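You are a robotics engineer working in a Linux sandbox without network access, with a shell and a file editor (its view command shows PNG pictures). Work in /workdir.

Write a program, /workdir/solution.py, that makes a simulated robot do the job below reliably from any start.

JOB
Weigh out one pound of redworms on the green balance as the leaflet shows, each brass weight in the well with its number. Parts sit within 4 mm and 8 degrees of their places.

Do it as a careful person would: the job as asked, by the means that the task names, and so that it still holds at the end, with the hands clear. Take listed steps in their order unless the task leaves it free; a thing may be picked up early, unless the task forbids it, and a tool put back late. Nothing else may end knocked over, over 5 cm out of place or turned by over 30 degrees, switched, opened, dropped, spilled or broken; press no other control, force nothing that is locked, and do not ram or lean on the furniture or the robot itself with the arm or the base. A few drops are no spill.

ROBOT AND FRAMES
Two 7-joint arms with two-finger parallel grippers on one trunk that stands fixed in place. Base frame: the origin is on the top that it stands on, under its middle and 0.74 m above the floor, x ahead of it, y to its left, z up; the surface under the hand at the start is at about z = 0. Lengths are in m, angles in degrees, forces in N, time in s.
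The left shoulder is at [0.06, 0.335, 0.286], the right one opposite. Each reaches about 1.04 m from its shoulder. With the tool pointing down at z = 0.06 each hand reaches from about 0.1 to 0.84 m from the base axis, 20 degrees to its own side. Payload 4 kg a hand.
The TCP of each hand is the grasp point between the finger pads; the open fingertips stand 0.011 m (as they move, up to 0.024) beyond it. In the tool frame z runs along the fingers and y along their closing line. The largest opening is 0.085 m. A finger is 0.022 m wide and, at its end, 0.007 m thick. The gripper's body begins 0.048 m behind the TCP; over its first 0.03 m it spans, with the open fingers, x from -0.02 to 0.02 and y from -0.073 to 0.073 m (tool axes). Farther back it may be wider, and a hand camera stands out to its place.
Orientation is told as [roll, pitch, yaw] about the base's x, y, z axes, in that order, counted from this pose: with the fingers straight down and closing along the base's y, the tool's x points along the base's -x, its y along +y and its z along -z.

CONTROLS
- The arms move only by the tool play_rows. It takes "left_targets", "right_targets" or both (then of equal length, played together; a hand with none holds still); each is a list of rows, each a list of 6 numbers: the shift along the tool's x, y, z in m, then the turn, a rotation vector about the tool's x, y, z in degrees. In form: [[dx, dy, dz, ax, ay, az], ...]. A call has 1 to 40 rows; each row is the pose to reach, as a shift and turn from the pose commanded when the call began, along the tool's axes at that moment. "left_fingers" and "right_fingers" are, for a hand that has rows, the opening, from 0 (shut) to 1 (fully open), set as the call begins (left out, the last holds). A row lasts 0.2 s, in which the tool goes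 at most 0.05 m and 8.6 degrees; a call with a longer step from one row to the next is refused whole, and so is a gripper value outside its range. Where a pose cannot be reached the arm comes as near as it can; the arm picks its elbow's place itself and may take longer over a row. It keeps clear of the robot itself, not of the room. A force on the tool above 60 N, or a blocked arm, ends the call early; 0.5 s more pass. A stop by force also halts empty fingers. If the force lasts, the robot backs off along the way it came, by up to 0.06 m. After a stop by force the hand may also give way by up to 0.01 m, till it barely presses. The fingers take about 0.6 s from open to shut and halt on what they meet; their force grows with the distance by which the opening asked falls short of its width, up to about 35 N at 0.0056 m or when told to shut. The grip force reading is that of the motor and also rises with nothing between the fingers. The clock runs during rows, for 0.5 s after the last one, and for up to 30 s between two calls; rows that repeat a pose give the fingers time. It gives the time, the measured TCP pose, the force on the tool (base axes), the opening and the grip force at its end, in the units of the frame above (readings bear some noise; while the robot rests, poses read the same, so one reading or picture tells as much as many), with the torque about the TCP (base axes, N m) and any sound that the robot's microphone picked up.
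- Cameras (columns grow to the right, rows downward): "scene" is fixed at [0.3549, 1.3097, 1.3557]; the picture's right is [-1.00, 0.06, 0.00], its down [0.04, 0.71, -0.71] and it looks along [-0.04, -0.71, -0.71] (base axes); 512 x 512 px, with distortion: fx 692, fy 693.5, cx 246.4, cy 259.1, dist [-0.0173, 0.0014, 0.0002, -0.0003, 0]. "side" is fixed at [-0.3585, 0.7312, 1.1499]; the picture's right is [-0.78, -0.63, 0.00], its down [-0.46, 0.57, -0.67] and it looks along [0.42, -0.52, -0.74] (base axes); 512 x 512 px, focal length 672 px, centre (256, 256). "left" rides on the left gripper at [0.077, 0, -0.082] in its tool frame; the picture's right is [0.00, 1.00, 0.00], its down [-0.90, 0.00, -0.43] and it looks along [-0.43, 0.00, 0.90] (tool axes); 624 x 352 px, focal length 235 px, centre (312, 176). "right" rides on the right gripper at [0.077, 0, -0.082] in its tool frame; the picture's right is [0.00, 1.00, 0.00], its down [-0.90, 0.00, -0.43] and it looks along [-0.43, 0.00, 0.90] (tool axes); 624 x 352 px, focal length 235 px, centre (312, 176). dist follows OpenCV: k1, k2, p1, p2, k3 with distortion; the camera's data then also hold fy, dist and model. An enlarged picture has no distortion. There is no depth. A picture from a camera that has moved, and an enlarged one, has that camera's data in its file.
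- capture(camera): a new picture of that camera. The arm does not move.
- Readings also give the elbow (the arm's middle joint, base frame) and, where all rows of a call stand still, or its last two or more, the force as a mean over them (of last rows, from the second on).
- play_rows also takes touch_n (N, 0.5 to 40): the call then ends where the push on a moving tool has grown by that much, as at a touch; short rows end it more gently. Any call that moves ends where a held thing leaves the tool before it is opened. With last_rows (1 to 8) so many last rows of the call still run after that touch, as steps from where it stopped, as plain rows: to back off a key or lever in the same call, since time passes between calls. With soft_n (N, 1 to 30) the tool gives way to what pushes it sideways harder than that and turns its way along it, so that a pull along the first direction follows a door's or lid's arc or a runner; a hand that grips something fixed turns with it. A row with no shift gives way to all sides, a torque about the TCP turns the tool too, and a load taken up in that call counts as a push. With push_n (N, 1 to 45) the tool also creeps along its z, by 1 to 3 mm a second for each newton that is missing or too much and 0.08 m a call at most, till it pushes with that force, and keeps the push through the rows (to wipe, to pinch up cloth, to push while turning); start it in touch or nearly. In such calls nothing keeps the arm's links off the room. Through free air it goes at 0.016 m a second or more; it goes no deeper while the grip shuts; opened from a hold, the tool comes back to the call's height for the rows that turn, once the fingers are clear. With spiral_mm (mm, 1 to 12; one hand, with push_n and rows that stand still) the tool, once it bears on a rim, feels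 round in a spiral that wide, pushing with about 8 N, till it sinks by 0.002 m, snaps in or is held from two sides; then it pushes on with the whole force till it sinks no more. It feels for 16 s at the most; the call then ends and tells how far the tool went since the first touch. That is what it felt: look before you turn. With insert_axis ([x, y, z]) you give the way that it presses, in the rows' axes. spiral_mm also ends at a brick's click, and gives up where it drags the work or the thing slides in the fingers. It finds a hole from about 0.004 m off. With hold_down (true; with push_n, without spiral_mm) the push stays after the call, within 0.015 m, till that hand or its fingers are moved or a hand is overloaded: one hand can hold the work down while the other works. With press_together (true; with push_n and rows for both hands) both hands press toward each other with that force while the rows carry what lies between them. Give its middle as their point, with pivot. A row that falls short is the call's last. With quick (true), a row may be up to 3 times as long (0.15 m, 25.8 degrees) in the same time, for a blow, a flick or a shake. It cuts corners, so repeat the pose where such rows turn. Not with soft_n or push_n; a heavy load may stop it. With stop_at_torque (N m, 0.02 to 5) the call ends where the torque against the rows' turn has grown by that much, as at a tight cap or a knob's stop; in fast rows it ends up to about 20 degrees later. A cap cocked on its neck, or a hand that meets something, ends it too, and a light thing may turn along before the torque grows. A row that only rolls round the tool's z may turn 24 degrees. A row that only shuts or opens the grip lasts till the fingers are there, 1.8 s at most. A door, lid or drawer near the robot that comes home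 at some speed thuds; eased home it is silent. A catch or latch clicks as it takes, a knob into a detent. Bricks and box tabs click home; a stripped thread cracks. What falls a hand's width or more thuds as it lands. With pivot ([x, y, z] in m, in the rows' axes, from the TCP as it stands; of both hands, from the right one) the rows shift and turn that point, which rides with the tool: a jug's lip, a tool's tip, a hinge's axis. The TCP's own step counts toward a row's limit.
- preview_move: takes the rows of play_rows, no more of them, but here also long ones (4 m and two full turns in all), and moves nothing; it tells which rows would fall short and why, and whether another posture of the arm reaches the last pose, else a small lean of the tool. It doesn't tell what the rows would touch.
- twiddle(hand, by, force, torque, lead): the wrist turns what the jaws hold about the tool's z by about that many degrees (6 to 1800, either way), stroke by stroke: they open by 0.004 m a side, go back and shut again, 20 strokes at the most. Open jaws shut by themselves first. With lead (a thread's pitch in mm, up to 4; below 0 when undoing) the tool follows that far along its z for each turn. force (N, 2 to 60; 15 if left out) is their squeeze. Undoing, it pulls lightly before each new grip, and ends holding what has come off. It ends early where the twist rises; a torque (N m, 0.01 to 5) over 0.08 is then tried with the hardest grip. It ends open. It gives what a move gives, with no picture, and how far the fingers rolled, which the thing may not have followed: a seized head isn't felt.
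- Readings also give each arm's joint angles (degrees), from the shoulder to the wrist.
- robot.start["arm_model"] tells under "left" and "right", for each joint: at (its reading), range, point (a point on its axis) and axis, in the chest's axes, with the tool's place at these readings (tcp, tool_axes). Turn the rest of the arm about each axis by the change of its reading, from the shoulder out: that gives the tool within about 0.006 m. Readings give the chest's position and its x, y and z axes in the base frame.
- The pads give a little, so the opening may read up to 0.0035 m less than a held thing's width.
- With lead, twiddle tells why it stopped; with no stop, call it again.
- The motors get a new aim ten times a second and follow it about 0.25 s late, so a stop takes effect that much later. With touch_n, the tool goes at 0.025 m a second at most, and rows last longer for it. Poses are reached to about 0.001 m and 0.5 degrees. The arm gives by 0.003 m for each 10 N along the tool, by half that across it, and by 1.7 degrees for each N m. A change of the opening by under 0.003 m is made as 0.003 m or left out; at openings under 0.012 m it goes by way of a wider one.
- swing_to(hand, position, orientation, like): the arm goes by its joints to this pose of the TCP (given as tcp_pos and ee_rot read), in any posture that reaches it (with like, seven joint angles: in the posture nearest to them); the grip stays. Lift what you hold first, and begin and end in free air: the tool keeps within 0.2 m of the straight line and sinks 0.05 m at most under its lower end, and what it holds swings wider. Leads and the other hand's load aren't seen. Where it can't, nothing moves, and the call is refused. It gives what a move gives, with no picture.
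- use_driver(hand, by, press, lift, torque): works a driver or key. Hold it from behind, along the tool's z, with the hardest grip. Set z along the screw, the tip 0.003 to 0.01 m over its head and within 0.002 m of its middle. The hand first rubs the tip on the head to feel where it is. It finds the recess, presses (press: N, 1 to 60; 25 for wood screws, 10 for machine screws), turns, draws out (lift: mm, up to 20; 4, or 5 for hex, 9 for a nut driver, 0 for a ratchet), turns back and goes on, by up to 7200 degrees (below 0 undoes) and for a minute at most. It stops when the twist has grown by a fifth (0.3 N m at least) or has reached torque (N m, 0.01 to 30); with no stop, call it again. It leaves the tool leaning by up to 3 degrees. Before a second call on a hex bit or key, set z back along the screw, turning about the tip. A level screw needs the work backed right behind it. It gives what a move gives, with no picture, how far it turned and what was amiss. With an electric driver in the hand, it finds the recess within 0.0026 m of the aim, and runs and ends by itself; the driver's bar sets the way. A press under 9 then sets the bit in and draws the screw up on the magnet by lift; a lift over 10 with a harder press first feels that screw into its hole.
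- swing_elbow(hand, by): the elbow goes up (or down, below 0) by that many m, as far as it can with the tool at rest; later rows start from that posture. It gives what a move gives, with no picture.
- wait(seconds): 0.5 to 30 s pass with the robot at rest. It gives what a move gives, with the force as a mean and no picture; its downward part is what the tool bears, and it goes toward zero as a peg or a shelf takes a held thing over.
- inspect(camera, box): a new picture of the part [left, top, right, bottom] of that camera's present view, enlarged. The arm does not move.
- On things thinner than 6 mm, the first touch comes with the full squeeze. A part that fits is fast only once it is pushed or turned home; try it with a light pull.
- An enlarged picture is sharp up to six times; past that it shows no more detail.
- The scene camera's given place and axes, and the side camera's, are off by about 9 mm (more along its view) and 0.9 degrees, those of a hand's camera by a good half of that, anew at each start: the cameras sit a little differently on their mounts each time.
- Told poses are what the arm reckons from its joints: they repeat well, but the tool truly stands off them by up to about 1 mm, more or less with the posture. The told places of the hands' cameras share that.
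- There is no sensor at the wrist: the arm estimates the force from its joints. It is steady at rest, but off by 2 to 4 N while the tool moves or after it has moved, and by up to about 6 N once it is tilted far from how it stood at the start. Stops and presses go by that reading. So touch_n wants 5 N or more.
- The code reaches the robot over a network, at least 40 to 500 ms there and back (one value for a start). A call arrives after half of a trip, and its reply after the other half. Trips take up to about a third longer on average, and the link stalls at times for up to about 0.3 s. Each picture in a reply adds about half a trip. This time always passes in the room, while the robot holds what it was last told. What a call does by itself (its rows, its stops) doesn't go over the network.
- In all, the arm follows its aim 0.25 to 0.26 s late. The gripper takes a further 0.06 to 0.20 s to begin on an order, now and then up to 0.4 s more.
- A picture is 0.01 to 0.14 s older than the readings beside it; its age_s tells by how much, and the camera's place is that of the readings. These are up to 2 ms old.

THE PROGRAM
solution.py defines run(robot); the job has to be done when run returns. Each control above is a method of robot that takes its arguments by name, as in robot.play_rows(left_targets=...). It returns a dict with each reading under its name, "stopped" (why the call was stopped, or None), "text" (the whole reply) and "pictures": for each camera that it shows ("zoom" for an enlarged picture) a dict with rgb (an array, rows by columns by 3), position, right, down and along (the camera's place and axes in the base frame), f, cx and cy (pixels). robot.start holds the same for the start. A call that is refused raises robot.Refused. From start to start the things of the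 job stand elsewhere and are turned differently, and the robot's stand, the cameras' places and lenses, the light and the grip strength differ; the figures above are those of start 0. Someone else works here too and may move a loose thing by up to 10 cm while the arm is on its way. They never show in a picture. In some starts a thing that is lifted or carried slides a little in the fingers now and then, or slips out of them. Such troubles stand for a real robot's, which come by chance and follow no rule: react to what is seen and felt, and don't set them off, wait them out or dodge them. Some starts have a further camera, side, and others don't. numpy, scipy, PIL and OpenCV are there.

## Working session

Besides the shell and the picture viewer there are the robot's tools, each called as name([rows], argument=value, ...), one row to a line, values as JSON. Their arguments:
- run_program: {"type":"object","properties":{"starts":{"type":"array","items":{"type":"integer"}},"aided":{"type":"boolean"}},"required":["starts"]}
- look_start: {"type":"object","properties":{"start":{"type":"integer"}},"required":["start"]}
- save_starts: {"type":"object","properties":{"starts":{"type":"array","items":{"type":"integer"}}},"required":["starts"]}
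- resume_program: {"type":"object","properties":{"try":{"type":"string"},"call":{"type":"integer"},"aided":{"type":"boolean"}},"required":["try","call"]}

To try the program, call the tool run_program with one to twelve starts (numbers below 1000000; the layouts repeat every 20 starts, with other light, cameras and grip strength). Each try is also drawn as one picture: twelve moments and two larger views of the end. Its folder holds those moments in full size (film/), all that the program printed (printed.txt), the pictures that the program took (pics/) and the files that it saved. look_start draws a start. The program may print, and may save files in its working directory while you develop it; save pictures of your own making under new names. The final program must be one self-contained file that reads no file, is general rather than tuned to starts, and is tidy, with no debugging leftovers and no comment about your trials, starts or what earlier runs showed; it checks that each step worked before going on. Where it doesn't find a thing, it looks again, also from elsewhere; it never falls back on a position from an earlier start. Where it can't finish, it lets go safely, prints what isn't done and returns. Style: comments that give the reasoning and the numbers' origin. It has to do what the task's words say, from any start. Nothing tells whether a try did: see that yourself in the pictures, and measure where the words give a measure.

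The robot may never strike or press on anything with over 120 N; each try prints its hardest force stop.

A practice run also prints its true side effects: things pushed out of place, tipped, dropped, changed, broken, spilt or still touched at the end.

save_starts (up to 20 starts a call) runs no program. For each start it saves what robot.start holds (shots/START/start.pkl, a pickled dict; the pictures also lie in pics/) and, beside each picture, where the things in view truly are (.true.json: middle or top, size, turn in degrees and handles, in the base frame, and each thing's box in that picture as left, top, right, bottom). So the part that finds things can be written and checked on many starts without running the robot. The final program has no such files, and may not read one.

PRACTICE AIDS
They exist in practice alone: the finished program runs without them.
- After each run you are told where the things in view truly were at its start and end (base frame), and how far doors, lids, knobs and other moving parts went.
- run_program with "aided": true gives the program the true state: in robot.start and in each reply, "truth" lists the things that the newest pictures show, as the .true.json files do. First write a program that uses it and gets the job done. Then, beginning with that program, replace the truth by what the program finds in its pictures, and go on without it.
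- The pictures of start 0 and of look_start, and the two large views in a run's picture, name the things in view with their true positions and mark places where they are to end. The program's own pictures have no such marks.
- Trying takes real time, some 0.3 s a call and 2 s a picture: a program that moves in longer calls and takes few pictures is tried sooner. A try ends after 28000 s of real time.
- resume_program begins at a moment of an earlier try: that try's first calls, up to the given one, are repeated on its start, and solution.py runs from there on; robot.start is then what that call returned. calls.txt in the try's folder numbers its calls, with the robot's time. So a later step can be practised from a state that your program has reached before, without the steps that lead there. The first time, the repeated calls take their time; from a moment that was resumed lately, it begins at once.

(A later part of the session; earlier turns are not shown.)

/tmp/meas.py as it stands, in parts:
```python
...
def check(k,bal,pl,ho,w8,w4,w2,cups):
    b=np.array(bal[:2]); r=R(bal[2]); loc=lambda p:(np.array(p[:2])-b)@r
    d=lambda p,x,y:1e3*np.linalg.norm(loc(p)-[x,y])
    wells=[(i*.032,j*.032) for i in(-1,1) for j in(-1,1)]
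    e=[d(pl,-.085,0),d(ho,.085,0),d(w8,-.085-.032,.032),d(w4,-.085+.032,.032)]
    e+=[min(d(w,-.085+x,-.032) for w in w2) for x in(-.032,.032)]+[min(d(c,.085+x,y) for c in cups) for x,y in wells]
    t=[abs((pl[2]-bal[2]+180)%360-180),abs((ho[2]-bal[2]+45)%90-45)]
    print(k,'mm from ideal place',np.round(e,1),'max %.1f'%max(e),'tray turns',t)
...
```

run_program(starts=[150,151,152,153,154,155,156,157,158,159,160,161], aided=false)

```text
start 150: the program ran to its end; ended at 1629 s after 524 calls; force stops 0; side effects: none; picture: runs/020_start150/film.png
truly, at the start (base frame, m): green counter balance middle [0.338, 0.046, 0.069], turned 42.0 degrees; black weight plate middle [0.366, 0.306, 0.04], turned 105.0 degrees; white cup holder middle [0.477, -0.325, 0.041], turned 105.0 degrees; eight ounce weight middle [0.272, 0.515, 0.031], turned 150.0 degrees; four ounce weight middle [0.192, 0.496, 0.027], turned 147.0 degrees; two ounce weight middle [0.162, 0.33, 0.024], turned -59.0 degrees; two ounce weight middle [0.533, 0.433, 0.01], turned -85.0 degrees; redworm portion middle [0.31, -0.142, 0.041], turned 59.0 degrees; redworm portion middle [0.155, -0.376, 0.038], turned -7.0 degrees; redworm portion middle [0.116, -0.241, 0.026], turned -94.0 degrees; redworm portion middle [0.262, -0.37, 0.041], turned -54.0 degrees; right pan carrier middle [0.401, 0.102, 0.072], turned to 0.0 degrees (shut -5.0, open 5.0); portions board middle [0.34, -0.245, 0.012], turned -90.0 degrees; leaflet middle [0.627, 0.083, 0.133], turned -90.0 degrees; balance beam middle [0.338, 0.046, 0.046], turned to -0.0 degrees (shut -2.0, open 2.0); left pan carrier middle [0.275, -0.011, 0.072], turned to 0.0 degrees (shut -5.0, open 5.0)
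truly, at the end (base frame, m): green counter balance middle [0.338, 0.046, 0.069], turned 42.0 degrees; black weight plate middle [0.274, -0.011, 0.107], turned 41.0 degrees; white cup holder middle [0.401, 0.102, 0.107], turned 132.0 degrees; eight ounce weight middle [0.23, -0.008, 0.114], turned 42.0 degrees; four ounce weight middle [0.278, 0.034, 0.11], turned 38.0 degrees; two ounce weight middle [0.32, -0.013, 0.107], turned -30.0 degrees; two ounce weight middle [0.272, -0.057, 0.107], turned 113.0 degrees; redworm portion middle [0.358, 0.105, 0.124], turned 32.0 degrees; redworm portion middle [0.4, 0.055, 0.124], turned -56.0 degrees; redworm portion middle [0.446, 0.1, 0.124], turned 68.0 degrees; redworm portion middle [0.404, 0.148, 0.124], turned 70.0 degrees; weights board middle [0.329, 0.395, 0.012], turned -93.0 degrees; portions board middle [0.34, -0.245, 0.012], turned -90.0 degrees
truly, parts that move: right pan carrier turns from -5 (shut) to 5 (open) degrees: 0 at the start, -2 to 2.2 on the way, 0.1 at the end; balance beam turns from -2 (shut) to 2 (open) degrees: -0 at the start, -2.2 to 2 on the way, -0.1 at the end; left pan carrier turns from -5 (shut) to 5 (open) degrees: 0 at the start, -2 to 2.2 on the way, 0.1 at the end
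Setback: the 2 oz weight slipped out of the fingers.
Setback: the 2 oz weight slipped out of the fingers.
Setback: the cup of redworms slipped out of the fingers.
One pound of redworms is weighed out.

start 151: the program ran to its end; ended at 1223 s after 380 calls; force stops 0; side effects: none; picture: runs/020_start151/film.png
truly, at the start (base frame, m): green counter balance middle [0.384, 0.062, 0.069], turned -176.0 degrees; black weight plate middle [0.414, 0.456, 0.04], turned -27.0 degrees; white cup holder middle [0.493, -0.36, 0.04], turned -178.0 degrees; eight ounce weight middle [0.316, 0.294, 0.031], turned 43.0 degrees; four ounce weight middle [0.22, 0.315, 0.027], turned -9.0 degrees; two ounce weight middle [0.288, 0.474, 0.024], turned 136.0 degrees; two ounce weight middle [0.48, 0.319, 0.024], turned -77.0 degrees; redworm portion middle [0.408, -0.099, 0.026], turned 152.0 degrees; redworm portion middle [0.329, -0.278, 0.041], turned 90.0 degrees; redworm portion middle [0.236, -0.309, 0.041], turned 77.0 degrees; redworm portion middle [0.139, -0.202, 0.032], turned -153.0 degrees; left pan carrier middle [0.469, 0.068, 0.072], turned to 0.0 degrees (shut -5.0, open 5.0); balance beam middle [0.384, 0.062, 0.046], turned to -0.0 degrees (shut -2.0, open 2.0); right pan carrier middle [0.299, 0.056, 0.072], turned to 0.0 degrees (shut -5.0, open 5.0); portions board middle [0.39, -0.295, 0.012], turned -90.0 degrees; weights board middle [0.381, 0.355, 0.012], turned -85.0 degrees
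truly, at the end (base frame, m): green counter balance middle [0.384, 0.062, 0.069], turned -176.0 degrees; black weight plate middle [0.469, 0.067, 0.107], turned -176.0 degrees; white cup holder middle [0.3, 0.056, 0.107], turned -86.0 degrees; eight ounce weight middle [0.504, 0.038, 0.114], turned 17.0 degrees; four ounce weight middle [0.44, 0.034, 0.11], turned 54.0 degrees; two ounce weight middle [0.498, 0.102, 0.107], turned 81.0 degrees; two ounce weight middle [0.435, 0.097, 0.107], turned -103.0 degrees; redworm portion middle [0.266, 0.085, 0.124], turned 16.0 degrees; redworm portion middle [0.335, 0.027, 0.124], turned -160.0 degrees; redworm portion middle [0.33, 0.091, 0.124], turned 127.0 degrees; redworm portion middle [0.271, 0.022, 0.124], turned 166.0 degrees; weights board middle [0.381, 0.355, 0.012], turned -85.0 degrees; portions board middle [0.39, -0.295, 0.012], turned -90.0 degrees
truly, parts that move: left pan carrier turns from -5 (shut) to 5 (open) degrees: 0 at the start, -2.2 to 2.2 on the way, 0.1 at the end; balance beam turns from -2 (shut) to 2 (open) degrees: -0 at the start, -2.2 to 2.2 on the way, -0.1 at the end; right pan carrier turns from -5 (shut) to 5 (open) degrees: 0 at the start, -2.2 to 2.2 on the way, 0.1 at the end
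One pound of redworms is weighed out.

start 152: the program ran to its end; ended at 1167 s after 387 calls; force stops 0; side effects: none; picture: runs/020_start152/film.png
truly, at the start (base frame, m): green counter balance middle [0.356, 0.051, 0.069], turned -141.0 degrees; black weight plate middle [0.453, 0.419, 0.04], turned 81.0 degrees; white cup holder middle [0.404, -0.445, 0.04], turned -68.0 degrees; eight ounce weight middle [0.238, 0.428, 0.031], turned 41.0 degrees; four ounce weight middle [0.186, 0.367, 0.014], turned 88.0 degrees; two ounce weight middle [0.3, 0.438, 0.024], turned 55.0 degrees; two ounce weight middle [0.487, 0.316, 0.024], turned 27.0 degrees; redworm portion middle [0.516, -0.191, 0.037], turned -118.0 degrees; redworm portion middle [0.18, -0.302, 0.037], turned -115.0 degrees; redworm portion middle [0.282, -0.253, 0.041], turned 96.0 degrees; redworm portion middle [0.227, -0.425, 0.041], turned -143.0 degrees; left pan carrier middle [0.422, 0.105, 0.072], turned to 0.0 degrees (shut -5.0, open 5.0); balance beam middle [0.356, 0.051, 0.046], turned to -0.0 degrees (shut -2.0, open 2.0); right pan carrier middle [0.29, -0.003, 0.072], turned to 0.0 degrees (shut -5.0, open 5.0); leaflet middle [0.679, -0.013, 0.133], turned -89.0 degrees; portions board middle [0.369, -0.324, 0.012], turned -101.0 degrees
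truly, at the end (base frame, m): green counter balance middle [0.356, 0.051, 0.069], turned -141.0 degrees; black weight plate middle [0.422, 0.104, 0.107], turned -141.0 degrees; white cup holder middle [0.29, -0.002, 0.107], turned 39.0 degrees; eight ounce weight middle [0.468, 0.099, 0.114], turned -11.0 degrees; four ounce weight middle [0.418, 0.059, 0.11], turned 6.0 degrees; two ounce weight middle [0.427, 0.149, 0.107], turned 5.0 degrees; two ounce weight middle [0.377, 0.109, 0.107], turned -7.0 degrees; redworm portion middle [0.335, -0.007, 0.124], turned -6.0 degrees; redworm portion middle [0.244, 0.002, 0.124], turned -79.0 degrees; redworm portion middle [0.294, 0.043, 0.124], turned 165.0 degrees; redworm portion middle [0.284, -0.048, 0.124], turned -58.0 degrees; weights board middle [0.39, 0.335, 0.012], turned -90.0 degrees; portions board middle [0.369, -0.324, 0.012], turned -101.0 degrees
truly, parts that move: left pan carrier turns from -5 (shut) to 5 (open) degrees: 0 at the start, -1.8 to 2.2 on the way, 0.1 at the end; balance beam turns from -2 (shut) to 2 (open) degrees: -0 at the start, -2.2 to 1.8 on the way, -0.1 at the end; right pan carrier turns from -5 (shut) to 5 (open) degrees: 0 at the start, -1.8 to 2.2 on the way, 0.1 at the end
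One pound of redworms is weighed out.

start 153: the program ran to its end; ended at 1088 s after 385 calls; force stops 0; side effects: none; picture: runs/020_start153/film.png
truly, at the start (base frame, m): green counter balance middle [0.342, 0.023, 0.069], turned -179.0 degrees; black weight plate middle [0.398, 0.342, 0.04], turned -79.0 degrees; white cup holder middle [0.448, -0.311, 0.04], turned -109.0 degrees; eight ounce weight middle [0.216, 0.486, 0.031], turned 5.0 degrees; four ounce weight middle [0.21, 0.299, 0.027], turned 37.0 degrees; two ounce weight middle [0.275, 0.44, 0.024], turned -67.0 degrees; two ounce weight middle [0.342, 0.467, 0.024], turned -87.0 degrees; redworm portion middle [0.377, -0.128, 0.041], turned 91.0 degrees; redworm portion middle [0.26, -0.102, 0.041], turned 100.0 degrees; redworm portion middle [0.248, -0.228, 0.041], turned -116.0 degrees; redworm portion middle [0.238, -0.352, 0.041], turned -57.0 degrees; left pan carrier middle [0.427, 0.025, 0.072], turned to 0.0 degrees (shut -5.0, open 5.0); balance beam middle [0.342, 0.023, 0.046], turned to -0.0 degrees (shut -2.0, open 2.0); right pan carrier middle [0.257, 0.021, 0.072], turned to 0.0 degrees (shut -5.0, open 5.0); portions board middle [0.387, -0.247, 0.012], turned -95.0 degrees; leaflet middle [0.68, 0.07, 0.133], turned -90.0 degrees
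truly, at the end (base frame, m): green counter balance middle [0.342, 0.023, 0.069], turned -179.0 degrees; black weight plate middle [0.427, 0.024, 0.107], turned -179.0 degrees; white cup holder middle [0.257, 0.021, 0.107], turned -89.0 degrees; eight ounce weight middle [0.46, -0.007, 0.114], turned -83.0 degrees; four ounce weight middle [0.396, -0.007, 0.11], turned 98.0 degrees; two ounce weight middle [0.459, 0.056, 0.107], turned -108.0 degrees; two ounce weight middle [0.395, 0.056, 0.107], turned -147.0 degrees; redworm portion middle [0.29, -0.011, 0.124], turned 107.0 degrees; redworm portion middle [0.288, 0.053, 0.124], turned 68.0 degrees; redworm portion middle [0.227, -0.011, 0.124], turned -130.0 degrees; redworm portion middle [0.224, 0.053, 0.124], turned 79.0 degrees; weights board middle [0.369, 0.402, 0.012], turned -84.0 degrees; portions board middle [0.387, -0.247, 0.012], turned -95.0 degrees
truly, parts that move: left pan carrier turns from -5 (shut) to 5 (open) degrees: 0 at the start, -2.2 to 2.2 on the way, 0.1 at the end; balance beam turns from -2 (shut) to 2 (open) degrees: -0 at the start, -2.2 to 2.2 on the way, -0.1 at the end; right pan carrier turns from -5 (shut) to 5 (open) degrees: 0 at the start, -2.2 to 2.2 on the way, 0.1 at the end
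Setback: the 2 oz weight slipped out of the fingers.
One pound of redworms is weighed out.

start 154: the program ran to its end; ended at 1105 s after 396 calls; force stops 0; side effects: none; picture: runs/020_start154/film.png
truly, at the start (base frame, m): green counter balance middle [0.344, 0.01, 0.069], turned -167.0 degrees; black weight plate middle [0.362, 0.494, 0.04], turned -170.0 degrees; white cup holder middle [0.465, -0.313, 0.041], turned -32.0 degrees; eight ounce weight middle [0.175, 0.396, 0.031], turned 48.0 degrees; four ounce weight middle [0.262, 0.373, 0.027], turned 88.0 degrees; two ounce weight middle [0.131, 0.328, 0.01], turned -43.0 degrees; two ounce weight middle [0.465, 0.301, 0.024], turned -89.0 degrees; redworm portion middle [0.41, -0.146, 0.041], turned 123.0 degrees; redworm portion middle [0.115, -0.098, 0.032], turned -85.0 degrees; redworm portion middle [0.193, -0.228, 0.041], turned -95.0 degrees; redworm portion middle [0.228, -0.371, 0.041], turned 129.0 degrees; left pan carrier middle [0.427, 0.03, 0.072], turned to 0.0 degrees (shut -5.0, open 5.0); balance beam middle [0.344, 0.01, 0.046], turned to -0.0 degrees (shut -2.0, open 2.0); portions board middle [0.34, -0.245, 0.012], turned -90.0 degrees; right pan carrier middle [0.261, -0.01, 0.072], turned to 0.0 degrees (shut -5.0, open 5.0); leaflet middle [0.63, 0.07, 0.133], turned -90.0 degrees
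truly, at the end (base frame, m): green counter balance middle [0.344, 0.01, 0.069], turned -166.0 degrees; black weight plate middle [0.426, 0.029, 0.107], turned -166.0 degrees; white cup holder middle [0.261, -0.01, 0.107], turned 14.0 degrees; eight ounce weight middle [0.465, 0.006, 0.114], turned 75.0 degrees; four ounce weight middle [0.402, -0.009, 0.11], turned 31.0 degrees; two ounce weight middle [0.451, 0.067, 0.107], turned -113.0 degrees; two ounce weight middle [0.388, 0.053, 0.107], turned -116.0 degrees; redworm portion middle [0.301, -0.034, 0.124], turned -133.0 degrees; redworm portion middle [0.285, 0.03, 0.124], turned -87.0 degrees; redworm portion middle [0.222, 0.014, 0.124], turned 10.0 degrees; redworm portion middle [0.239, -0.049, 0.124], turned 173.0 degrees; weights board middle [0.34, 0.385, 0.012], turned -90.0 degrees; portions board middle [0.34, -0.245, 0.012], turned -90.0 degrees
truly, parts that move: left pan carrier turns from -5 (shut) to 5 (open) degrees: 0 at the start, -1.7 to 2.2 on the way, 0 at the end; balance beam turns from -2 (shut) to 2 (open) degrees: -0 at the start, -2.2 to 1.7 on the way, -0 at the end; right pan carrier turns from -5 (shut) to 5 (open) degrees: 0 at the start, -1.7 to 2.2 on the way, 0 at the end
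One pound of redworms is weighed out.

start 155: the program ran to its end; ended at 1277 s after 427 calls; force stops 0; side effects: none; picture: runs/020_start155/film.png
truly, at the start (base frame, m): green counter balance middle [0.31, 0.02, 0.069], turned -90.0 degrees; black weight plate middle [0.364, 0.403, 0.04], turned -133.0 degrees; white cup holder middle [0.474, -0.318, 0.04], turned 116.0 degrees; eight ounce weight middle [0.279, 0.249, 0.031], turned -112.0 degrees; four ounce weight middle [0.117, 0.26, 0.018], turned 164.0 degrees; two ounce weight middle [0.241, 0.383, 0.024], turned 23.0 degrees; two ounce weight middle [0.502, 0.265, 0.024], turned 62.0 degrees; redworm portion middle [0.456, -0.001, 0.032], turned 10.0 degrees; redworm portion middle [0.252, -0.17, 0.041], turned -4.0 degrees; redworm portion middle [0.105, -0.155, 0.032], turned 137.0 degrees; redworm portion middle [0.186, -0.368, 0.041], turned -13.0 degrees; left pan carrier middle [0.31, 0.105, 0.072], turned to 0.0 degrees (shut -5.0, open 5.0); leaflet middle [0.63, 0.02, 0.133], turned -90.0 degrees; balance beam middle [0.31, 0.02, 0.046], turned to -0.0 degrees (shut -2.0, open 2.0); right pan carrier middle [0.31, -0.065, 0.072], turned to 0.0 degrees (shut -5.0, open 5.0); portions board middle [0.34, -0.295, 0.012], turned -90.0 degrees
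truly, at the end (base frame, m): green counter balance middle [0.31, 0.02, 0.069], turned -90.0 degrees; black weight plate middle [0.311, 0.104, 0.107], turned -90.0 degrees; white cup holder middle [0.31, -0.065, 0.107], turned 180.0 degrees; eight ounce weight middle [0.343, 0.136, 0.114], turned -114.0 degrees; four ounce weight middle [0.343, 0.072, 0.11], turned 120.0 degrees; two ounce weight middle [0.28, 0.135, 0.107], turned -37.0 degrees; two ounce weight middle [0.279, 0.073, 0.107], turned 19.0 degrees; redworm portion middle [0.342, -0.033, 0.124], turned 8.0 degrees; redworm portion middle [0.278, -0.031, 0.124], turned 70.0 degrees; redworm portion middle [0.342, -0.098, 0.124], turned 151.0 degrees; redworm portion middle [0.278, -0.096, 0.124], turned -149.0 degrees; weights board middle [0.341, 0.337, 0.012], turned -89.0 degrees; portions board middle [0.34, -0.295, 0.012], turned -90.0 degrees
truly, parts that move: left pan carrier turns from -5 (shut) to 5 (open) degrees: 0 at the start, -2.2 to 2.2 on the way, 0.1 at the end; balance beam turns from -2 (shut) to 2 (open) degrees: -0 at the start, -2.2 to 2.2 on the way, -0.1 at the end; right pan carrier turns from -5 (shut) to 5 (open) degrees: 0 at the start, -2.2 to 2.2 on the way, 0.1 at the end
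Setback: the fingers did not close on the 4 oz weight as they should.
Setback: the cup of redworms slipped out of the fingers.
One pound of redworms is weighed out.

start 156: the program ran to its end; ended at 1198 s after 417 calls; force stops 0; side effects: none; picture: runs/020_start156/film.png
truly, at the start (base frame, m): green counter balance middle [0.307, 0.127, 0.069], turned 28.0 degrees; black weight plate middle [0.359, 0.463, 0.04], turned 73.0 degrees; white cup holder middle [0.547, -0.22, 0.04], turned 139.0 degrees; eight ounce weight middle [0.235, 0.492, 0.031], turned -65.0 degrees; four ounce weight middle [0.17, 0.286, 0.018], turned 87.0 degrees; two ounce weight middle [0.201, 0.288, 0.01], turned 46.0 degrees; two ounce weight middle [0.482, 0.567, 0.024], turned 157.0 degrees; redworm portion middle [0.357, -0.077, 0.041], turned -73.0 degrees; redworm portion middle [0.124, -0.053, 0.032], turned 11.0 degrees; redworm portion middle [0.17, -0.21, 0.026], turned 116.0 degrees; redworm portion middle [0.293, -0.324, 0.041], turned -85.0 degrees; weights board middle [0.395, 0.428, 0.012], turned -89.0 degrees; left pan carrier middle [0.232, 0.088, 0.072], turned to 0.0 degrees (shut -5.0, open 5.0); right pan carrier middle [0.382, 0.166, 0.072], turned to 0.0 degrees (shut -5.0, open 5.0); balance beam middle [0.307, 0.127, 0.046], turned to -0.0 degrees (shut -2.0, open 2.0); portions board middle [0.39, -0.195, 0.012], turned -90.0 degrees
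truly, at the end (base frame, m): green counter balance middle [0.307, 0.127, 0.069], turned 28.0 degrees; black weight plate middle [0.232, 0.087, 0.107], turned 28.0 degrees; white cup holder middle [0.382, 0.166, 0.107], turned -152.0 degrees; eight ounce weight middle [0.189, 0.1, 0.114], turned -174.0 degrees; four ounce weight middle [0.245, 0.13, 0.11], turned 116.0 degrees; two ounce weight middle [0.218, 0.044, 0.107], turned -162.0 degrees; two ounce weight middle [0.275, 0.073, 0.107], turned 80.0 degrees; redworm portion middle [0.338, 0.179, 0.124], turned -121.0 degrees; redworm portion middle [0.368, 0.123, 0.124], turned -67.0 degrees; redworm portion middle [0.426, 0.153, 0.124], turned 167.0 degrees; redworm portion middle [0.396, 0.208, 0.124], turned 77.0 degrees; weights board middle [0.395, 0.428, 0.012], turned -89.0 degrees; portions board middle [0.39, -0.195, 0.012], turned -90.0 degrees
truly, parts that move: left pan carrier turns from -5 (shut) to 5 (open) degrees: 0 at the start, -1.7 to 2.2 on the way, 0.1 at the end; right pan carrier turns from -5 (shut) to 5 (open) degrees: 0 at the start, -1.7 to 2.2 on the way, 0.1 at the end; balance beam turns from -2 (shut) to 2 (open) degrees: -0 at the start, -2.2 to 1.7 on the way, -0.1 at the end
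Setback: the cup of redworms is no longer where it was.
One pound of redworms is weighed out.

start 157: the program ran to its end; ended at 1676 s after 574 calls; force stops 0; side effects: none; picture: runs/020_start157/film.png
truly, at the start (base frame, m): green counter balance middle [0.349, 0.162, 0.069], turned 21.0 degrees; black weight plate middle [0.436, 0.453, 0.04], turned 164.0 degrees; white cup holder middle [0.51, -0.19, 0.04], turned -81.0 degrees; eight ounce weight middle [0.306, 0.406, 0.031], turned -118.0 degrees; four ounce weight middle [0.187, 0.344, 0.014], turned 95.0 degrees; two ounce weight middle [0.219, 0.549, 0.024], turned -45.0 degrees; two ounce weight middle [0.346, 0.342, 0.024], turned 16.0 degrees; redworm portion middle [0.487, 0.012, 0.032], turned -97.0 degrees; redworm portion middle [0.314, -0.321, 0.041], turned -98.0 degrees; redworm portion middle [0.298, -0.164, 0.041], turned 101.0 degrees; redworm portion middle [0.117, -0.141, 0.032], turned -45.0 degrees; portions board middle [0.39, -0.195, 0.012], turned -90.0 degrees; right pan carrier middle [0.428, 0.193, 0.072], turned to 0.0 degrees (shut -5.0, open 5.0); weights board middle [0.39, 0.436, 0.012], turned -88.0 degrees; leaflet middle [0.68, 0.12, 0.133], turned -90.0 degrees; balance beam middle [0.349, 0.162, 0.046], turned to -0.0 degrees (shut -2.0, open 2.0)
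truly, at the end (base frame, m): green counter balance middle [0.349, 0.162, 0.069], turned 21.0 degrees; black weight plate middle [0.27, 0.131, 0.107], turned 21.0 degrees; white cup holder middle [0.428, 0.192, 0.107], turned -69.0 degrees; eight ounce weight middle [0.23, 0.149, 0.114], turned -136.0 degrees; four ounce weight middle [0.289, 0.173, 0.11], turned 166.0 degrees; two ounce weight middle [0.252, 0.09, 0.107], turned -161.0 degrees; two ounce weight middle [0.312, 0.112, 0.107], turned -24.0 degrees; redworm portion middle [0.387, 0.21, 0.124], turned -1.0 degrees; redworm portion middle [0.47, 0.174, 0.124], turned -86.0 degrees; redworm portion middle [0.41, 0.15, 0.124], turned 122.0 degrees; redworm portion middle [0.445, 0.234, 0.124], turned 81.0 degrees; weights board middle [0.39, 0.436, 0.012], turned -88.0 degrees; portions board middle [0.39, -0.195, 0.012], turned -90.0 degrees
truly, parts that move: right pan carrier turns from -5 (shut) to 5 (open) degrees: 0 at the start, -2 to 2.2 on the way, 0.1 at the end; balance beam turns from -2 (shut) to 2 (open) degrees: -0 at the start, -2.2 to 2 on the way, -0.1 at the end; left pan carrier turns from -5 (shut) to 5 (open) degrees: 0 at the start, -2 to 2.2 on the way, 0.1 at the end
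Setback: the black weight plate slipped out of the fingers.
Setback: the white cup holder slipped out of the fingers.
Setback: the 8 oz weight slipped out of the fingers.
Setback: the 4 oz weight slipped out of the fingers.
Setback: the 4 oz weight slipped out of the fingers.
Setback: the cup of redworms slipped out of the fingers.
Setback: the cup of redworms is no longer where it was.
One pound of redworms is weighed out.

start 158: the program ran to its end; ended at 1298 s after 392 calls; force stops 0; side effects: none; picture: runs/020_start158/film.png
truly, at the start (base frame, m): green counter balance middle [0.253, -0.037, 0.069], turned -30.0 degrees; black weight plate middle [0.414, 0.424, 0.04], turned -13.0 degrees; white cup holder middle [0.473, -0.415, 0.041], turned 78.0 degrees; eight ounce weight middle [0.047, 0.182, 0.022], turned 105.0 degrees; four ounce weight middle [0.233, 0.37, 0.027], turned -172.0 degrees; two ounce weight middle [0.29, 0.217, 0.024], turned 145.0 degrees; two ounce weight middle [0.416, 0.228, 0.024], turned 156.0 degrees; redworm portion middle [0.465, -0.09, 0.032], turned -69.0 degrees; redworm portion middle [0.153, -0.3, 0.037], turned -68.0 degrees; redworm portion middle [0.254, -0.213, 0.041], turned -163.0 degrees; redworm portion middle [0.226, -0.481, 0.041], turned -122.0 degrees; leaflet middle [0.63, -0.03, 0.133], turned -90.0 degrees; right pan carrier middle [0.327, -0.08, 0.072], turned to 0.0 degrees (shut -5.0, open 5.0); portions board middle [0.34, -0.345, 0.012], turned -90.0 degrees; balance beam middle [0.253, -0.037, 0.046], turned to -0.0 degrees (shut -2.0, open 2.0); left pan carrier middle [0.179, 0.006, 0.072], turned to 0.0 degrees (shut -5.0, open 5.0)
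truly, at the end (base frame, m): green counter balance middle [0.253, -0.037, 0.069], turned -30.0 degrees; black weight plate middle [0.18, 0.005, 0.107], turned -30.0 degrees; white cup holder middle [0.327, -0.079, 0.107], turned 150.0 degrees; eight ounce weight middle [0.168, 0.048, 0.114], turned 153.0 degrees; four ounce weight middle [0.223, 0.017, 0.11], turned 108.0 degrees; two ounce weight middle [0.137, -0.007, 0.107], turned 98.0 degrees; two ounce weight middle [0.191, -0.039, 0.107], turned 97.0 degrees; redworm portion middle [0.315, -0.035, 0.124], turned -54.0 degrees; redworm portion middle [0.339, -0.123, 0.124], turned -172.0 degrees; redworm portion middle [0.283, -0.091, 0.124], turned 99.0 degrees; redworm portion middle [0.37, -0.067, 0.124], turned -91.0 degrees; portions board middle [0.34, -0.345, 0.012], turned -90.0 degrees; weights board middle [0.34, 0.285, 0.012], turned -90.0 degrees
truly, parts that move: right pan carrier turns from -5 (shut) to 5 (open) degrees: 0 at the start, -1.9 to 2.2 on the way, 0 at the end; balance beam turns from -2 (shut) to 2 (open) degrees: -0 at the start, -2.2 to 1.9 on the way, -0 at the end; left pan carrier turns from -5 (shut) to 5 (open) degrees: 0 at the start, -1.9 to 2.2 on the way, 0 at the end
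Setback: the 4 oz weight slipped out of the fingers.
One pound of redworms is weighed out.

start 159: the program ran to its end; ended at 1045 s after 345 calls; force stops 0; side effects: none; picture: runs/020_start159/film.png
truly, at the start (base frame, m): green counter balance middle [0.314, 0.038, 0.069], turned 172.0 degrees; black weight plate middle [0.513, 0.461, 0.04], turned 35.0 degrees; white cup holder middle [0.423, -0.243, 0.04], turned -10.0 degrees; eight ounce weight middle [0.142, 0.41, 0.022], turned -116.0 degrees; four ounce weight middle [0.264, 0.567, 0.027], turned 169.0 degrees; two ounce weight middle [0.257, 0.502, 0.024], turned -83.0 degrees; two ounce weight middle [0.381, 0.345, 0.024], turned -94.0 degrees; redworm portion middle [0.362, -0.096, 0.041], turned 120.0 degrees; redworm portion middle [0.262, -0.102, 0.041], turned -176.0 degrees; redworm portion middle [0.145, -0.096, 0.032], turned -142.0 degrees; redworm portion middle [0.297, -0.203, 0.041], turned -35.0 degrees; left pan carrier middle [0.398, 0.026, 0.072], turned to 0.0 degrees (shut -5.0, open 5.0); portions board middle [0.39, -0.195, 0.012], turned -90.0 degrees; balance beam middle [0.314, 0.038, 0.046], turned to -0.0 degrees (shut -2.0, open 2.0); weights board middle [0.39, 0.435, 0.012], turned -90.0 degrees; leaflet middle [0.68, 0.12, 0.133], turned -90.0 degrees
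truly, at the end (base frame, m): green counter balance middle [0.314, 0.038, 0.069], turned 172.0 degrees; black weight plate middle [0.399, 0.026, 0.107], turned 172.0 degrees; white cup holder middle [0.231, 0.051, 0.107], turned 82.0 degrees; eight ounce weight middle [0.427, -0.01, 0.114], turned -109.0 degrees; four ounce weight middle [0.363, -0.001, 0.11], turned 70.0 degrees; two ounce weight middle [0.435, 0.053, 0.107], turned -150.0 degrees; two ounce weight middle [0.372, 0.062, 0.107], turned -132.0 degrees; redworm portion middle [0.258, 0.015, 0.124], turned -157.0 degrees; redworm portion middle [0.266, 0.077, 0.124], turned 116.0 degrees; redworm portion middle [0.203, 0.087, 0.124], turned 149.0 degrees; redworm portion middle [0.194, 0.024, 0.124], turned -58.0 degrees; weights board middle [0.39, 0.435, 0.012], turned -90.0 degrees; portions board middle [0.39, -0.195, 0.012], turned -90.0 degrees
truly, parts that move: left pan carrier turns from -5 (shut) to 5 (open) degrees: 0 at the start, -1.8 to 2.2 on the way, 0.1 at the end; balance beam turns from -2 (shut) to 2 (open) degrees: -0 at the start, -2.2 to 1.8 on the way, -0.1 at the end; right pan carrier turns from -5 (shut) to 5 (open) degrees: 0 at the start, -1.8 to 2.2 on the way, 0.1 at the end
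One pound of redworms is weighed out.

start 160: the program ran to its end; ended at 1102 s after 401 calls; force stops 0; side effects: none; picture: runs/020_start160/film.png
truly, at the start (base frame, m): green counter balance middle [0.428, 0.026, 0.069], turned 45.0 degrees; black weight plate middle [0.364, 0.264, 0.04], turned -9.0 degrees; white cup holder middle [0.502, -0.343, 0.04], turned 80.0 degrees; eight ounce weight middle [0.231, 0.18, 0.027], turned 101.0 degrees; four ounce weight middle [0.213, 0.46, 0.027], turned -106.0 degrees; two ounce weight middle [0.257, 0.462, 0.024], turned -9.0 degrees; two ounce weight middle [0.466, 0.3, 0.024], turned 13.0 degrees; redworm portion middle [0.373, -0.181, 0.041], turned 84.0 degrees; redworm portion middle [0.171, -0.25, 0.037], turned 2.0 degrees; redworm portion middle [0.272, -0.202, 0.041], turned 170.0 degrees; redworm portion middle [0.253, -0.414, 0.041], turned 102.0 degrees; right pan carrier middle [0.488, 0.086, 0.072], turned to 0.0 degrees (shut -5.0, open 5.0); balance beam middle [0.428, 0.026, 0.046], turned to -0.0 degrees (shut -2.0, open 2.0); left pan carrier middle [0.368, -0.034, 0.072], turned to 0.0 degrees (shut -5.0, open 5.0); portions board middle [0.358, -0.302, 0.012], turned -97.0 degrees; leaflet middle [0.68, 0.02, 0.133], turned -90.0 degrees
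truly, at the end (base frame, m): green counter balance middle [0.428, 0.026, 0.069], turned 45.0 degrees; black weight plate middle [0.368, -0.034, 0.107], turned 45.0 degrees; white cup holder middle [0.487, 0.086, 0.107], turned 135.0 degrees; eight ounce weight middle [0.323, -0.035, 0.114], turned 111.0 degrees; four ounce weight middle [0.368, 0.011, 0.11], turned 174.0 degrees; two ounce weight middle [0.369, -0.08, 0.107], turned -100.0 degrees; two ounce weight middle [0.413, -0.034, 0.107], turned -33.0 degrees; redworm portion middle [0.441, 0.086, 0.124], turned 54.0 degrees; redworm portion middle [0.531, 0.087, 0.124], turned 99.0 degrees; redworm portion middle [0.487, 0.041, 0.124], turned 65.0 degrees; redworm portion middle [0.487, 0.131, 0.124], turned -49.0 degrees; weights board middle [0.365, 0.349, 0.012], turned -85.0 degrees; portions board middle [0.358, -0.302, 0.012], turned -97.0 degrees
truly, parts that move: right pan carrier turns from -5 (shut) to 5 (open) degrees: 0 at the start, -2.2 to 2.2 on the way, 0.1 at the end; balance beam turns from -2 (shut) to 2 (open) degrees: -0 at the start, -2.2 to 2.2 on the way, -0.1 at the end; left pan carrier turns from -5 (shut) to 5 (open) degrees: 0 at the start, -2.2 to 2.2 on the way, 0.1 at the end
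Setback: the 4 oz weight slipped out of the fingers.
One pound of redworms is weighed out.

start 161: the program ran to its end; ended at 1110 s after 381 calls; force stops 0; side effects: none; picture: runs/020_start161/film.png
truly, at the start (base frame, m): green counter balance middle [0.354, 0.005, 0.069], turned 178.0 degrees; black weight plate middle [0.37, 0.415, 0.04], turned -105.0 degrees; white cup holder middle [0.443, -0.271, 0.04], turned -117.0 degrees; eight ounce weight middle [0.171, 0.363, 0.031], turned -52.0 degrees; four ounce weight middle [0.103, 0.242, 0.018], turned -177.0 degrees; two ounce weight middle [0.236, 0.421, 0.024], turned 32.0 degrees; two ounce weight middle [0.498, 0.348, 0.024], turned 169.0 degrees; redworm portion middle [0.401, -0.119, 0.041], turned 8.0 degrees; redworm portion middle [0.148, -0.312, 0.037], turned 58.0 degrees; redworm portion middle [0.276, -0.257, 0.041], turned -174.0 degrees; redworm portion middle [0.249, -0.166, 0.041], turned 17.0 degrees; left pan carrier middle [0.439, 0.001, 0.072], turned to 0.0 degrees (shut -5.0, open 5.0); leaflet middle [0.631, 0.074, 0.133], turned -90.0 degrees; balance beam middle [0.354, 0.005, 0.046], turned to -0.0 degrees (shut -2.0, open 2.0); right pan carrier middle [0.269, 0.009, 0.072], turned to 0.0 degrees (shut -5.0, open 5.0); portions board middle [0.335, -0.233, 0.012], turned -84.0 degrees
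truly, at the end (base frame, m): green counter balance middle [0.354, 0.005, 0.069], turned 177.0 degrees; black weight plate middle [0.439, 0.001, 0.107], turned 177.0 degrees; white cup holder middle [0.269, 0.009, 0.107], turned -92.0 degrees; eight ounce weight middle [0.469, -0.033, 0.114], turned -9.0 degrees; four ounce weight middle [0.406, -0.03, 0.11], turned 121.0 degrees; two ounce weight middle [0.471, 0.031, 0.107], turned -29.0 degrees; two ounce weight middle [0.408, 0.035, 0.107], turned 115.0 degrees; redworm portion middle [0.3, -0.024, 0.124], turned 98.0 degrees; redworm portion middle [0.238, 0.043, 0.124], turned 26.0 degrees; redworm portion middle [0.237, -0.022, 0.124], turned 168.0 degrees; redworm portion middle [0.302, 0.04, 0.124], turned -46.0 degrees; weights board middle [0.34, 0.385, 0.012], turned -90.0 degrees; portions board middle [0.335, -0.233, 0.012], turned -84.0 degrees
truly, parts that move: left pan carrier turns from -5 (shut) to 5 (open) degrees: 0 at the start, -1.8 to 2.2 on the way, 0.1 at the end; balance beam turns from -2 (shut) to 2 (open) degrees: -0 at the start, -2.2 to 1.8 on the way, -0.1 at the end; right pan carrier turns from -5 (shut) to 5 (open) degrees: 0 at the start, -1.8 to 2.2 on the way, 0.1 at the end
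Setback: the cup of redworms is not as expected in the fingers.
One pound of redworms is weighed out.
```

```bash
cd /workdir; cut -c1-220 /tmp/meas.py | head -50; echo ----; cat /tmp/ends.py | cut -c1-200; ls runs/020_start150 runs/020_start150/film
```

```text
import numpy as np,sys
def R(a): a=np.radians(a); return np.array([[np.cos(a),-np.sin(a)],[np.sin(a),np.cos(a)]])
def check(k,bal,pl,ho,w8,w4,w2,cups):
    b=np.array(bal[:2]); r=R(bal[2]); loc=lambda p:(np.array(p[:2])-b)@r
    d=lambda p,x,y:1e3*np.linalg.norm(loc(p)-[x,y])
    wells=[(i*.032,j*.032) for i in(-1,1) for j in(-1,1)]
    e=[d(pl,-.085,0),d(ho,.085,0),d(w8,-.085-.032,.032),d(w4,-.085+.032,.032)]
    e+=[min(d(w,-.085+x,-.032) for w in w2) for x in(-.032,.032)]+[min(d(c,.085+x,y) for c in cups) for x,y in wells]
    t=[abs((pl[2]-bal[2]+180)%360-180),abs((ho[2]-bal[2]+45)%90-45)]
    print(k,'mm from ideal place',np.round(e,1),'max %.1f'%max(e),'tray turns',t)
exec(open(sys.argv[1]).read())
----
import glob,cv2,sys,numpy as np
rows=[]
for d in sorted(glob.glob(f'/workdir/runs/{sys.argv[1]}_start*')):
    p=sorted(glob.glob(d+'/pics/*.png'))
    ims=[]
    for f in (p[-3],p[-1]):
        im=cv2.imread(f); s=min(300/im.shape[0],320/im.shape[1]); im=cv2.resize(im,None,fx=s,fy=s,interpolation=cv2.INTER_AREA)
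        c=np.zeros((300,320,3),np.uint8); c[:im.shape[0],:im.shape[1]]=im; cv2.putText(c,d.split('start')[-1],(3,14),0,.5,(0,255,255),1); ims.append(c)
    rows.append(np.hstack(ims))
while len(rows)%3: rows.append(rows[0]*0)
cv2.imwrite('/workdir/v/ends.png',np.vstack([np.hstack(rows[i:i+3]) for i in range(0,len(rows),3)]))
runs/020_start150:
calls.txt
film
film.png
pics
printed.txt
solution.py

runs/020_start150/film:
00_0s.png
01_44s.png
02_70s.png
03_147s.png
04_266s.png
05_405s.png
06_513s.png
07_725s.png
08_998s.png
09_1318s.png
10_1463s.png
11_1629s.png
```

```bash
cd /workdir; cat > /tmp/m20.py <<'E'
check(150,(.338,.046,42),(.274,-.011,41),(.401,.102,132),(.23,-.008),(.278,.034),[(.32,-.013),(.272,-.057)],[(.358,.105),(.4,.055),(.446,.1),(.404,.148)])
check(151,(.384,.062,-176),(.469,.067,-176),(.3,.056,-86),(.504,.038),(.44,.034),[(.498,.102),(.435,.097)],[(.266,.085),(.335,.027),(.33,.091),(.271,.022)])
check(152,(.356,.051,-141),(.422,.104,-141),(.29,-.002,39),(.468,.099),(.418,.059),[(.427,.149),(.377,.109)],[(.335,-.007),(.244,.002),(.294,.043),(.284,-.048)])
check(153,(.342,.023,-179),(.427,.024,-179),(.257,.021,-89),(.46,-.007),(.396,-.007),[(.459,.056),(.395,.056)],[(.29,-.011),(.288,.053),(.227,-.011),(.224,.053)])
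check(154,(.344,.01,-166),(.426,.029,-166),(.261,-.01,14),(.465,.006),(.402,-.009),[(.451,.067),(.388,.053)],[(.301,-.034),(.285,.03),(.222,.014),(.239,-.049)])
check(155,(.31,.02,-90),(.311,.104,-90),(.31,-.065,180),(.343,.136),(.343,.072),[(.28,.135),(.279,.073)],[(.342,-.033),(.278,-.031),(.342,-.098),(.278,-.096)])
check(156,(.307,.127,28),(.232,.087,28),(.382,.166,-152),(.189,.1),(.245,.13),[(.218,.044),(.275,.073)],[(.338,.179),(.368,.123),(.426,.153),(.396,.208)])
check(157,(.349,.162,21),(.27,.131,21),(.428,.192,-69),(.23,.149),(.289,.173),[(.252,.09),(.312,.112)],[(.387,.21),(.47,.174),(.41,.15),(.445,.234)])
check(158,(.253,-.037,-30),(.18,.005,-30),(.327,-.079,150),(.168,.048),(.223,.017),[(.137,-.007),(.191,-.039)],[(.315,-.035),(.339,-.123),(.283,-.091),(.37,-.067)])
check(159,(.314,.038,172),(.399,.026,172),(.231,.051,82),(.427,-.01),(.363,-.001),[(.435,.053),(.372,.062)],[(.258,.015),(.266,.077),(.203,.087),(.194,.024)])
check(160,(.428,.026,45),(.368,-.034,45),(.487,.086,135),(.323,-.035),(.368,.011),[(.369,-.08),(.413,-.034)],[(.441,.086),(.531,.087),(.487,.041),(.487,.131)])
check(161,(.354,.005,177),(.439,.001,177),(.269,.009,-92),(.469,-.033),(.406,-.03),[(.471,.031),(.408,.035)],[(.3,-.024),(.238,.043),(.237,-.022),(.302,.04)])
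E
python3 /tmp/meas.py /tmp/m20.py; python3 /tmp/ends.py 020; cmp solution.py runs/020_start161/solution.py && cmp solution.py /tmp/solution_v17.py && echo "solution.py is the version tried"; cat runs/020_start*/printed.txt | sort | uniq -c
```

```text
150 mm from ideal place [0.8 0.9 0.6 0.9 1.  0.2 2.9 2.  0.6 0.5] max 2.9 tray turns [1, 0]
151 mm from ideal place [1.  0.8 1.1 0.9 0.5 0.7 1.3 1.8 1.2 1.5] max 1.8 tray turns [0, 0]
152 mm from ideal place [0.5 0.5 1.2 0.8 0.5 0.2 0.8 0.2 1.  1.3] max 1.3 tray turns [0, 0]
153 mm from ideal place [0.5 0.5 0.5 1.2 1.2 0.6 1.2 1.2 0.5 1.4] max 1.4 tray turns [0, 0]
154 mm from ideal place [1.6 0.8 1.3 1.4 2.7 0.9 1.8 0.7 1.5 0.9] max 2.7 tray turns [0, 0]
155 mm from ideal place [1.4 0.  1.4 1.4 2.8 1.  2.  0.  1.  1. ] max 2.8 tray turns [0, 0]
156 mm from ideal place [0.1 0.9 0.5 0.4 0.7 0.9 1.  1.4 1.  2.3] max 2.3 tray turns [0, 0]
157 mm from ideal place [0.6 0.6 1.9 1.  0.8 1.5 1.1 0.9 0.3 1.8] max 1.9 tray turns [0, 0]
158 mm from ideal place [0.8 0.6 1.3 0.2 1.5 0.8 0.2 0.8 0.7 0.9] max 1.5 tray turns [0, 0]
159 mm from ideal place [0.8 1.7 1.6 1.  0.8 1.1 0.1 1.6 1.1 1.4] max 1.7 tray turns [0, 0]
160 mm from ideal place [0.1 1.1 1.  0.2 1.3 0.2 1.1 1.9 2.5 1.2] max 2.5 tray turns [0, 0]
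161 mm from ideal place [0.5 0.5 0.2 0.8 1.5 1.  0.8 0.6 0.8 1.9] max 1.9 tray turns [0, 1]
solution.py is the version tried
     12 One pound of redworms is weighed out.
      3 Setback: the 2 oz weight slipped out of the fingers.
      4 Setback: the 4 oz weight slipped out of the fingers.
      1 Setback: the 8 oz weight slipped out of the fingers.
      1 Setback: the black weight plate slipped out of the fingers.
      2 Setback: the cup of redworms is no longer where it was.
      1 Setback: the cup of redworms is not as expected in the fingers.
      3 Setback: the cup of redworms slipped out of the fingers.
      1 Setback: the fingers did not close on the 4 oz weight as they should.
      1 Setback: the white cup holder slipped out of the fingers.
```

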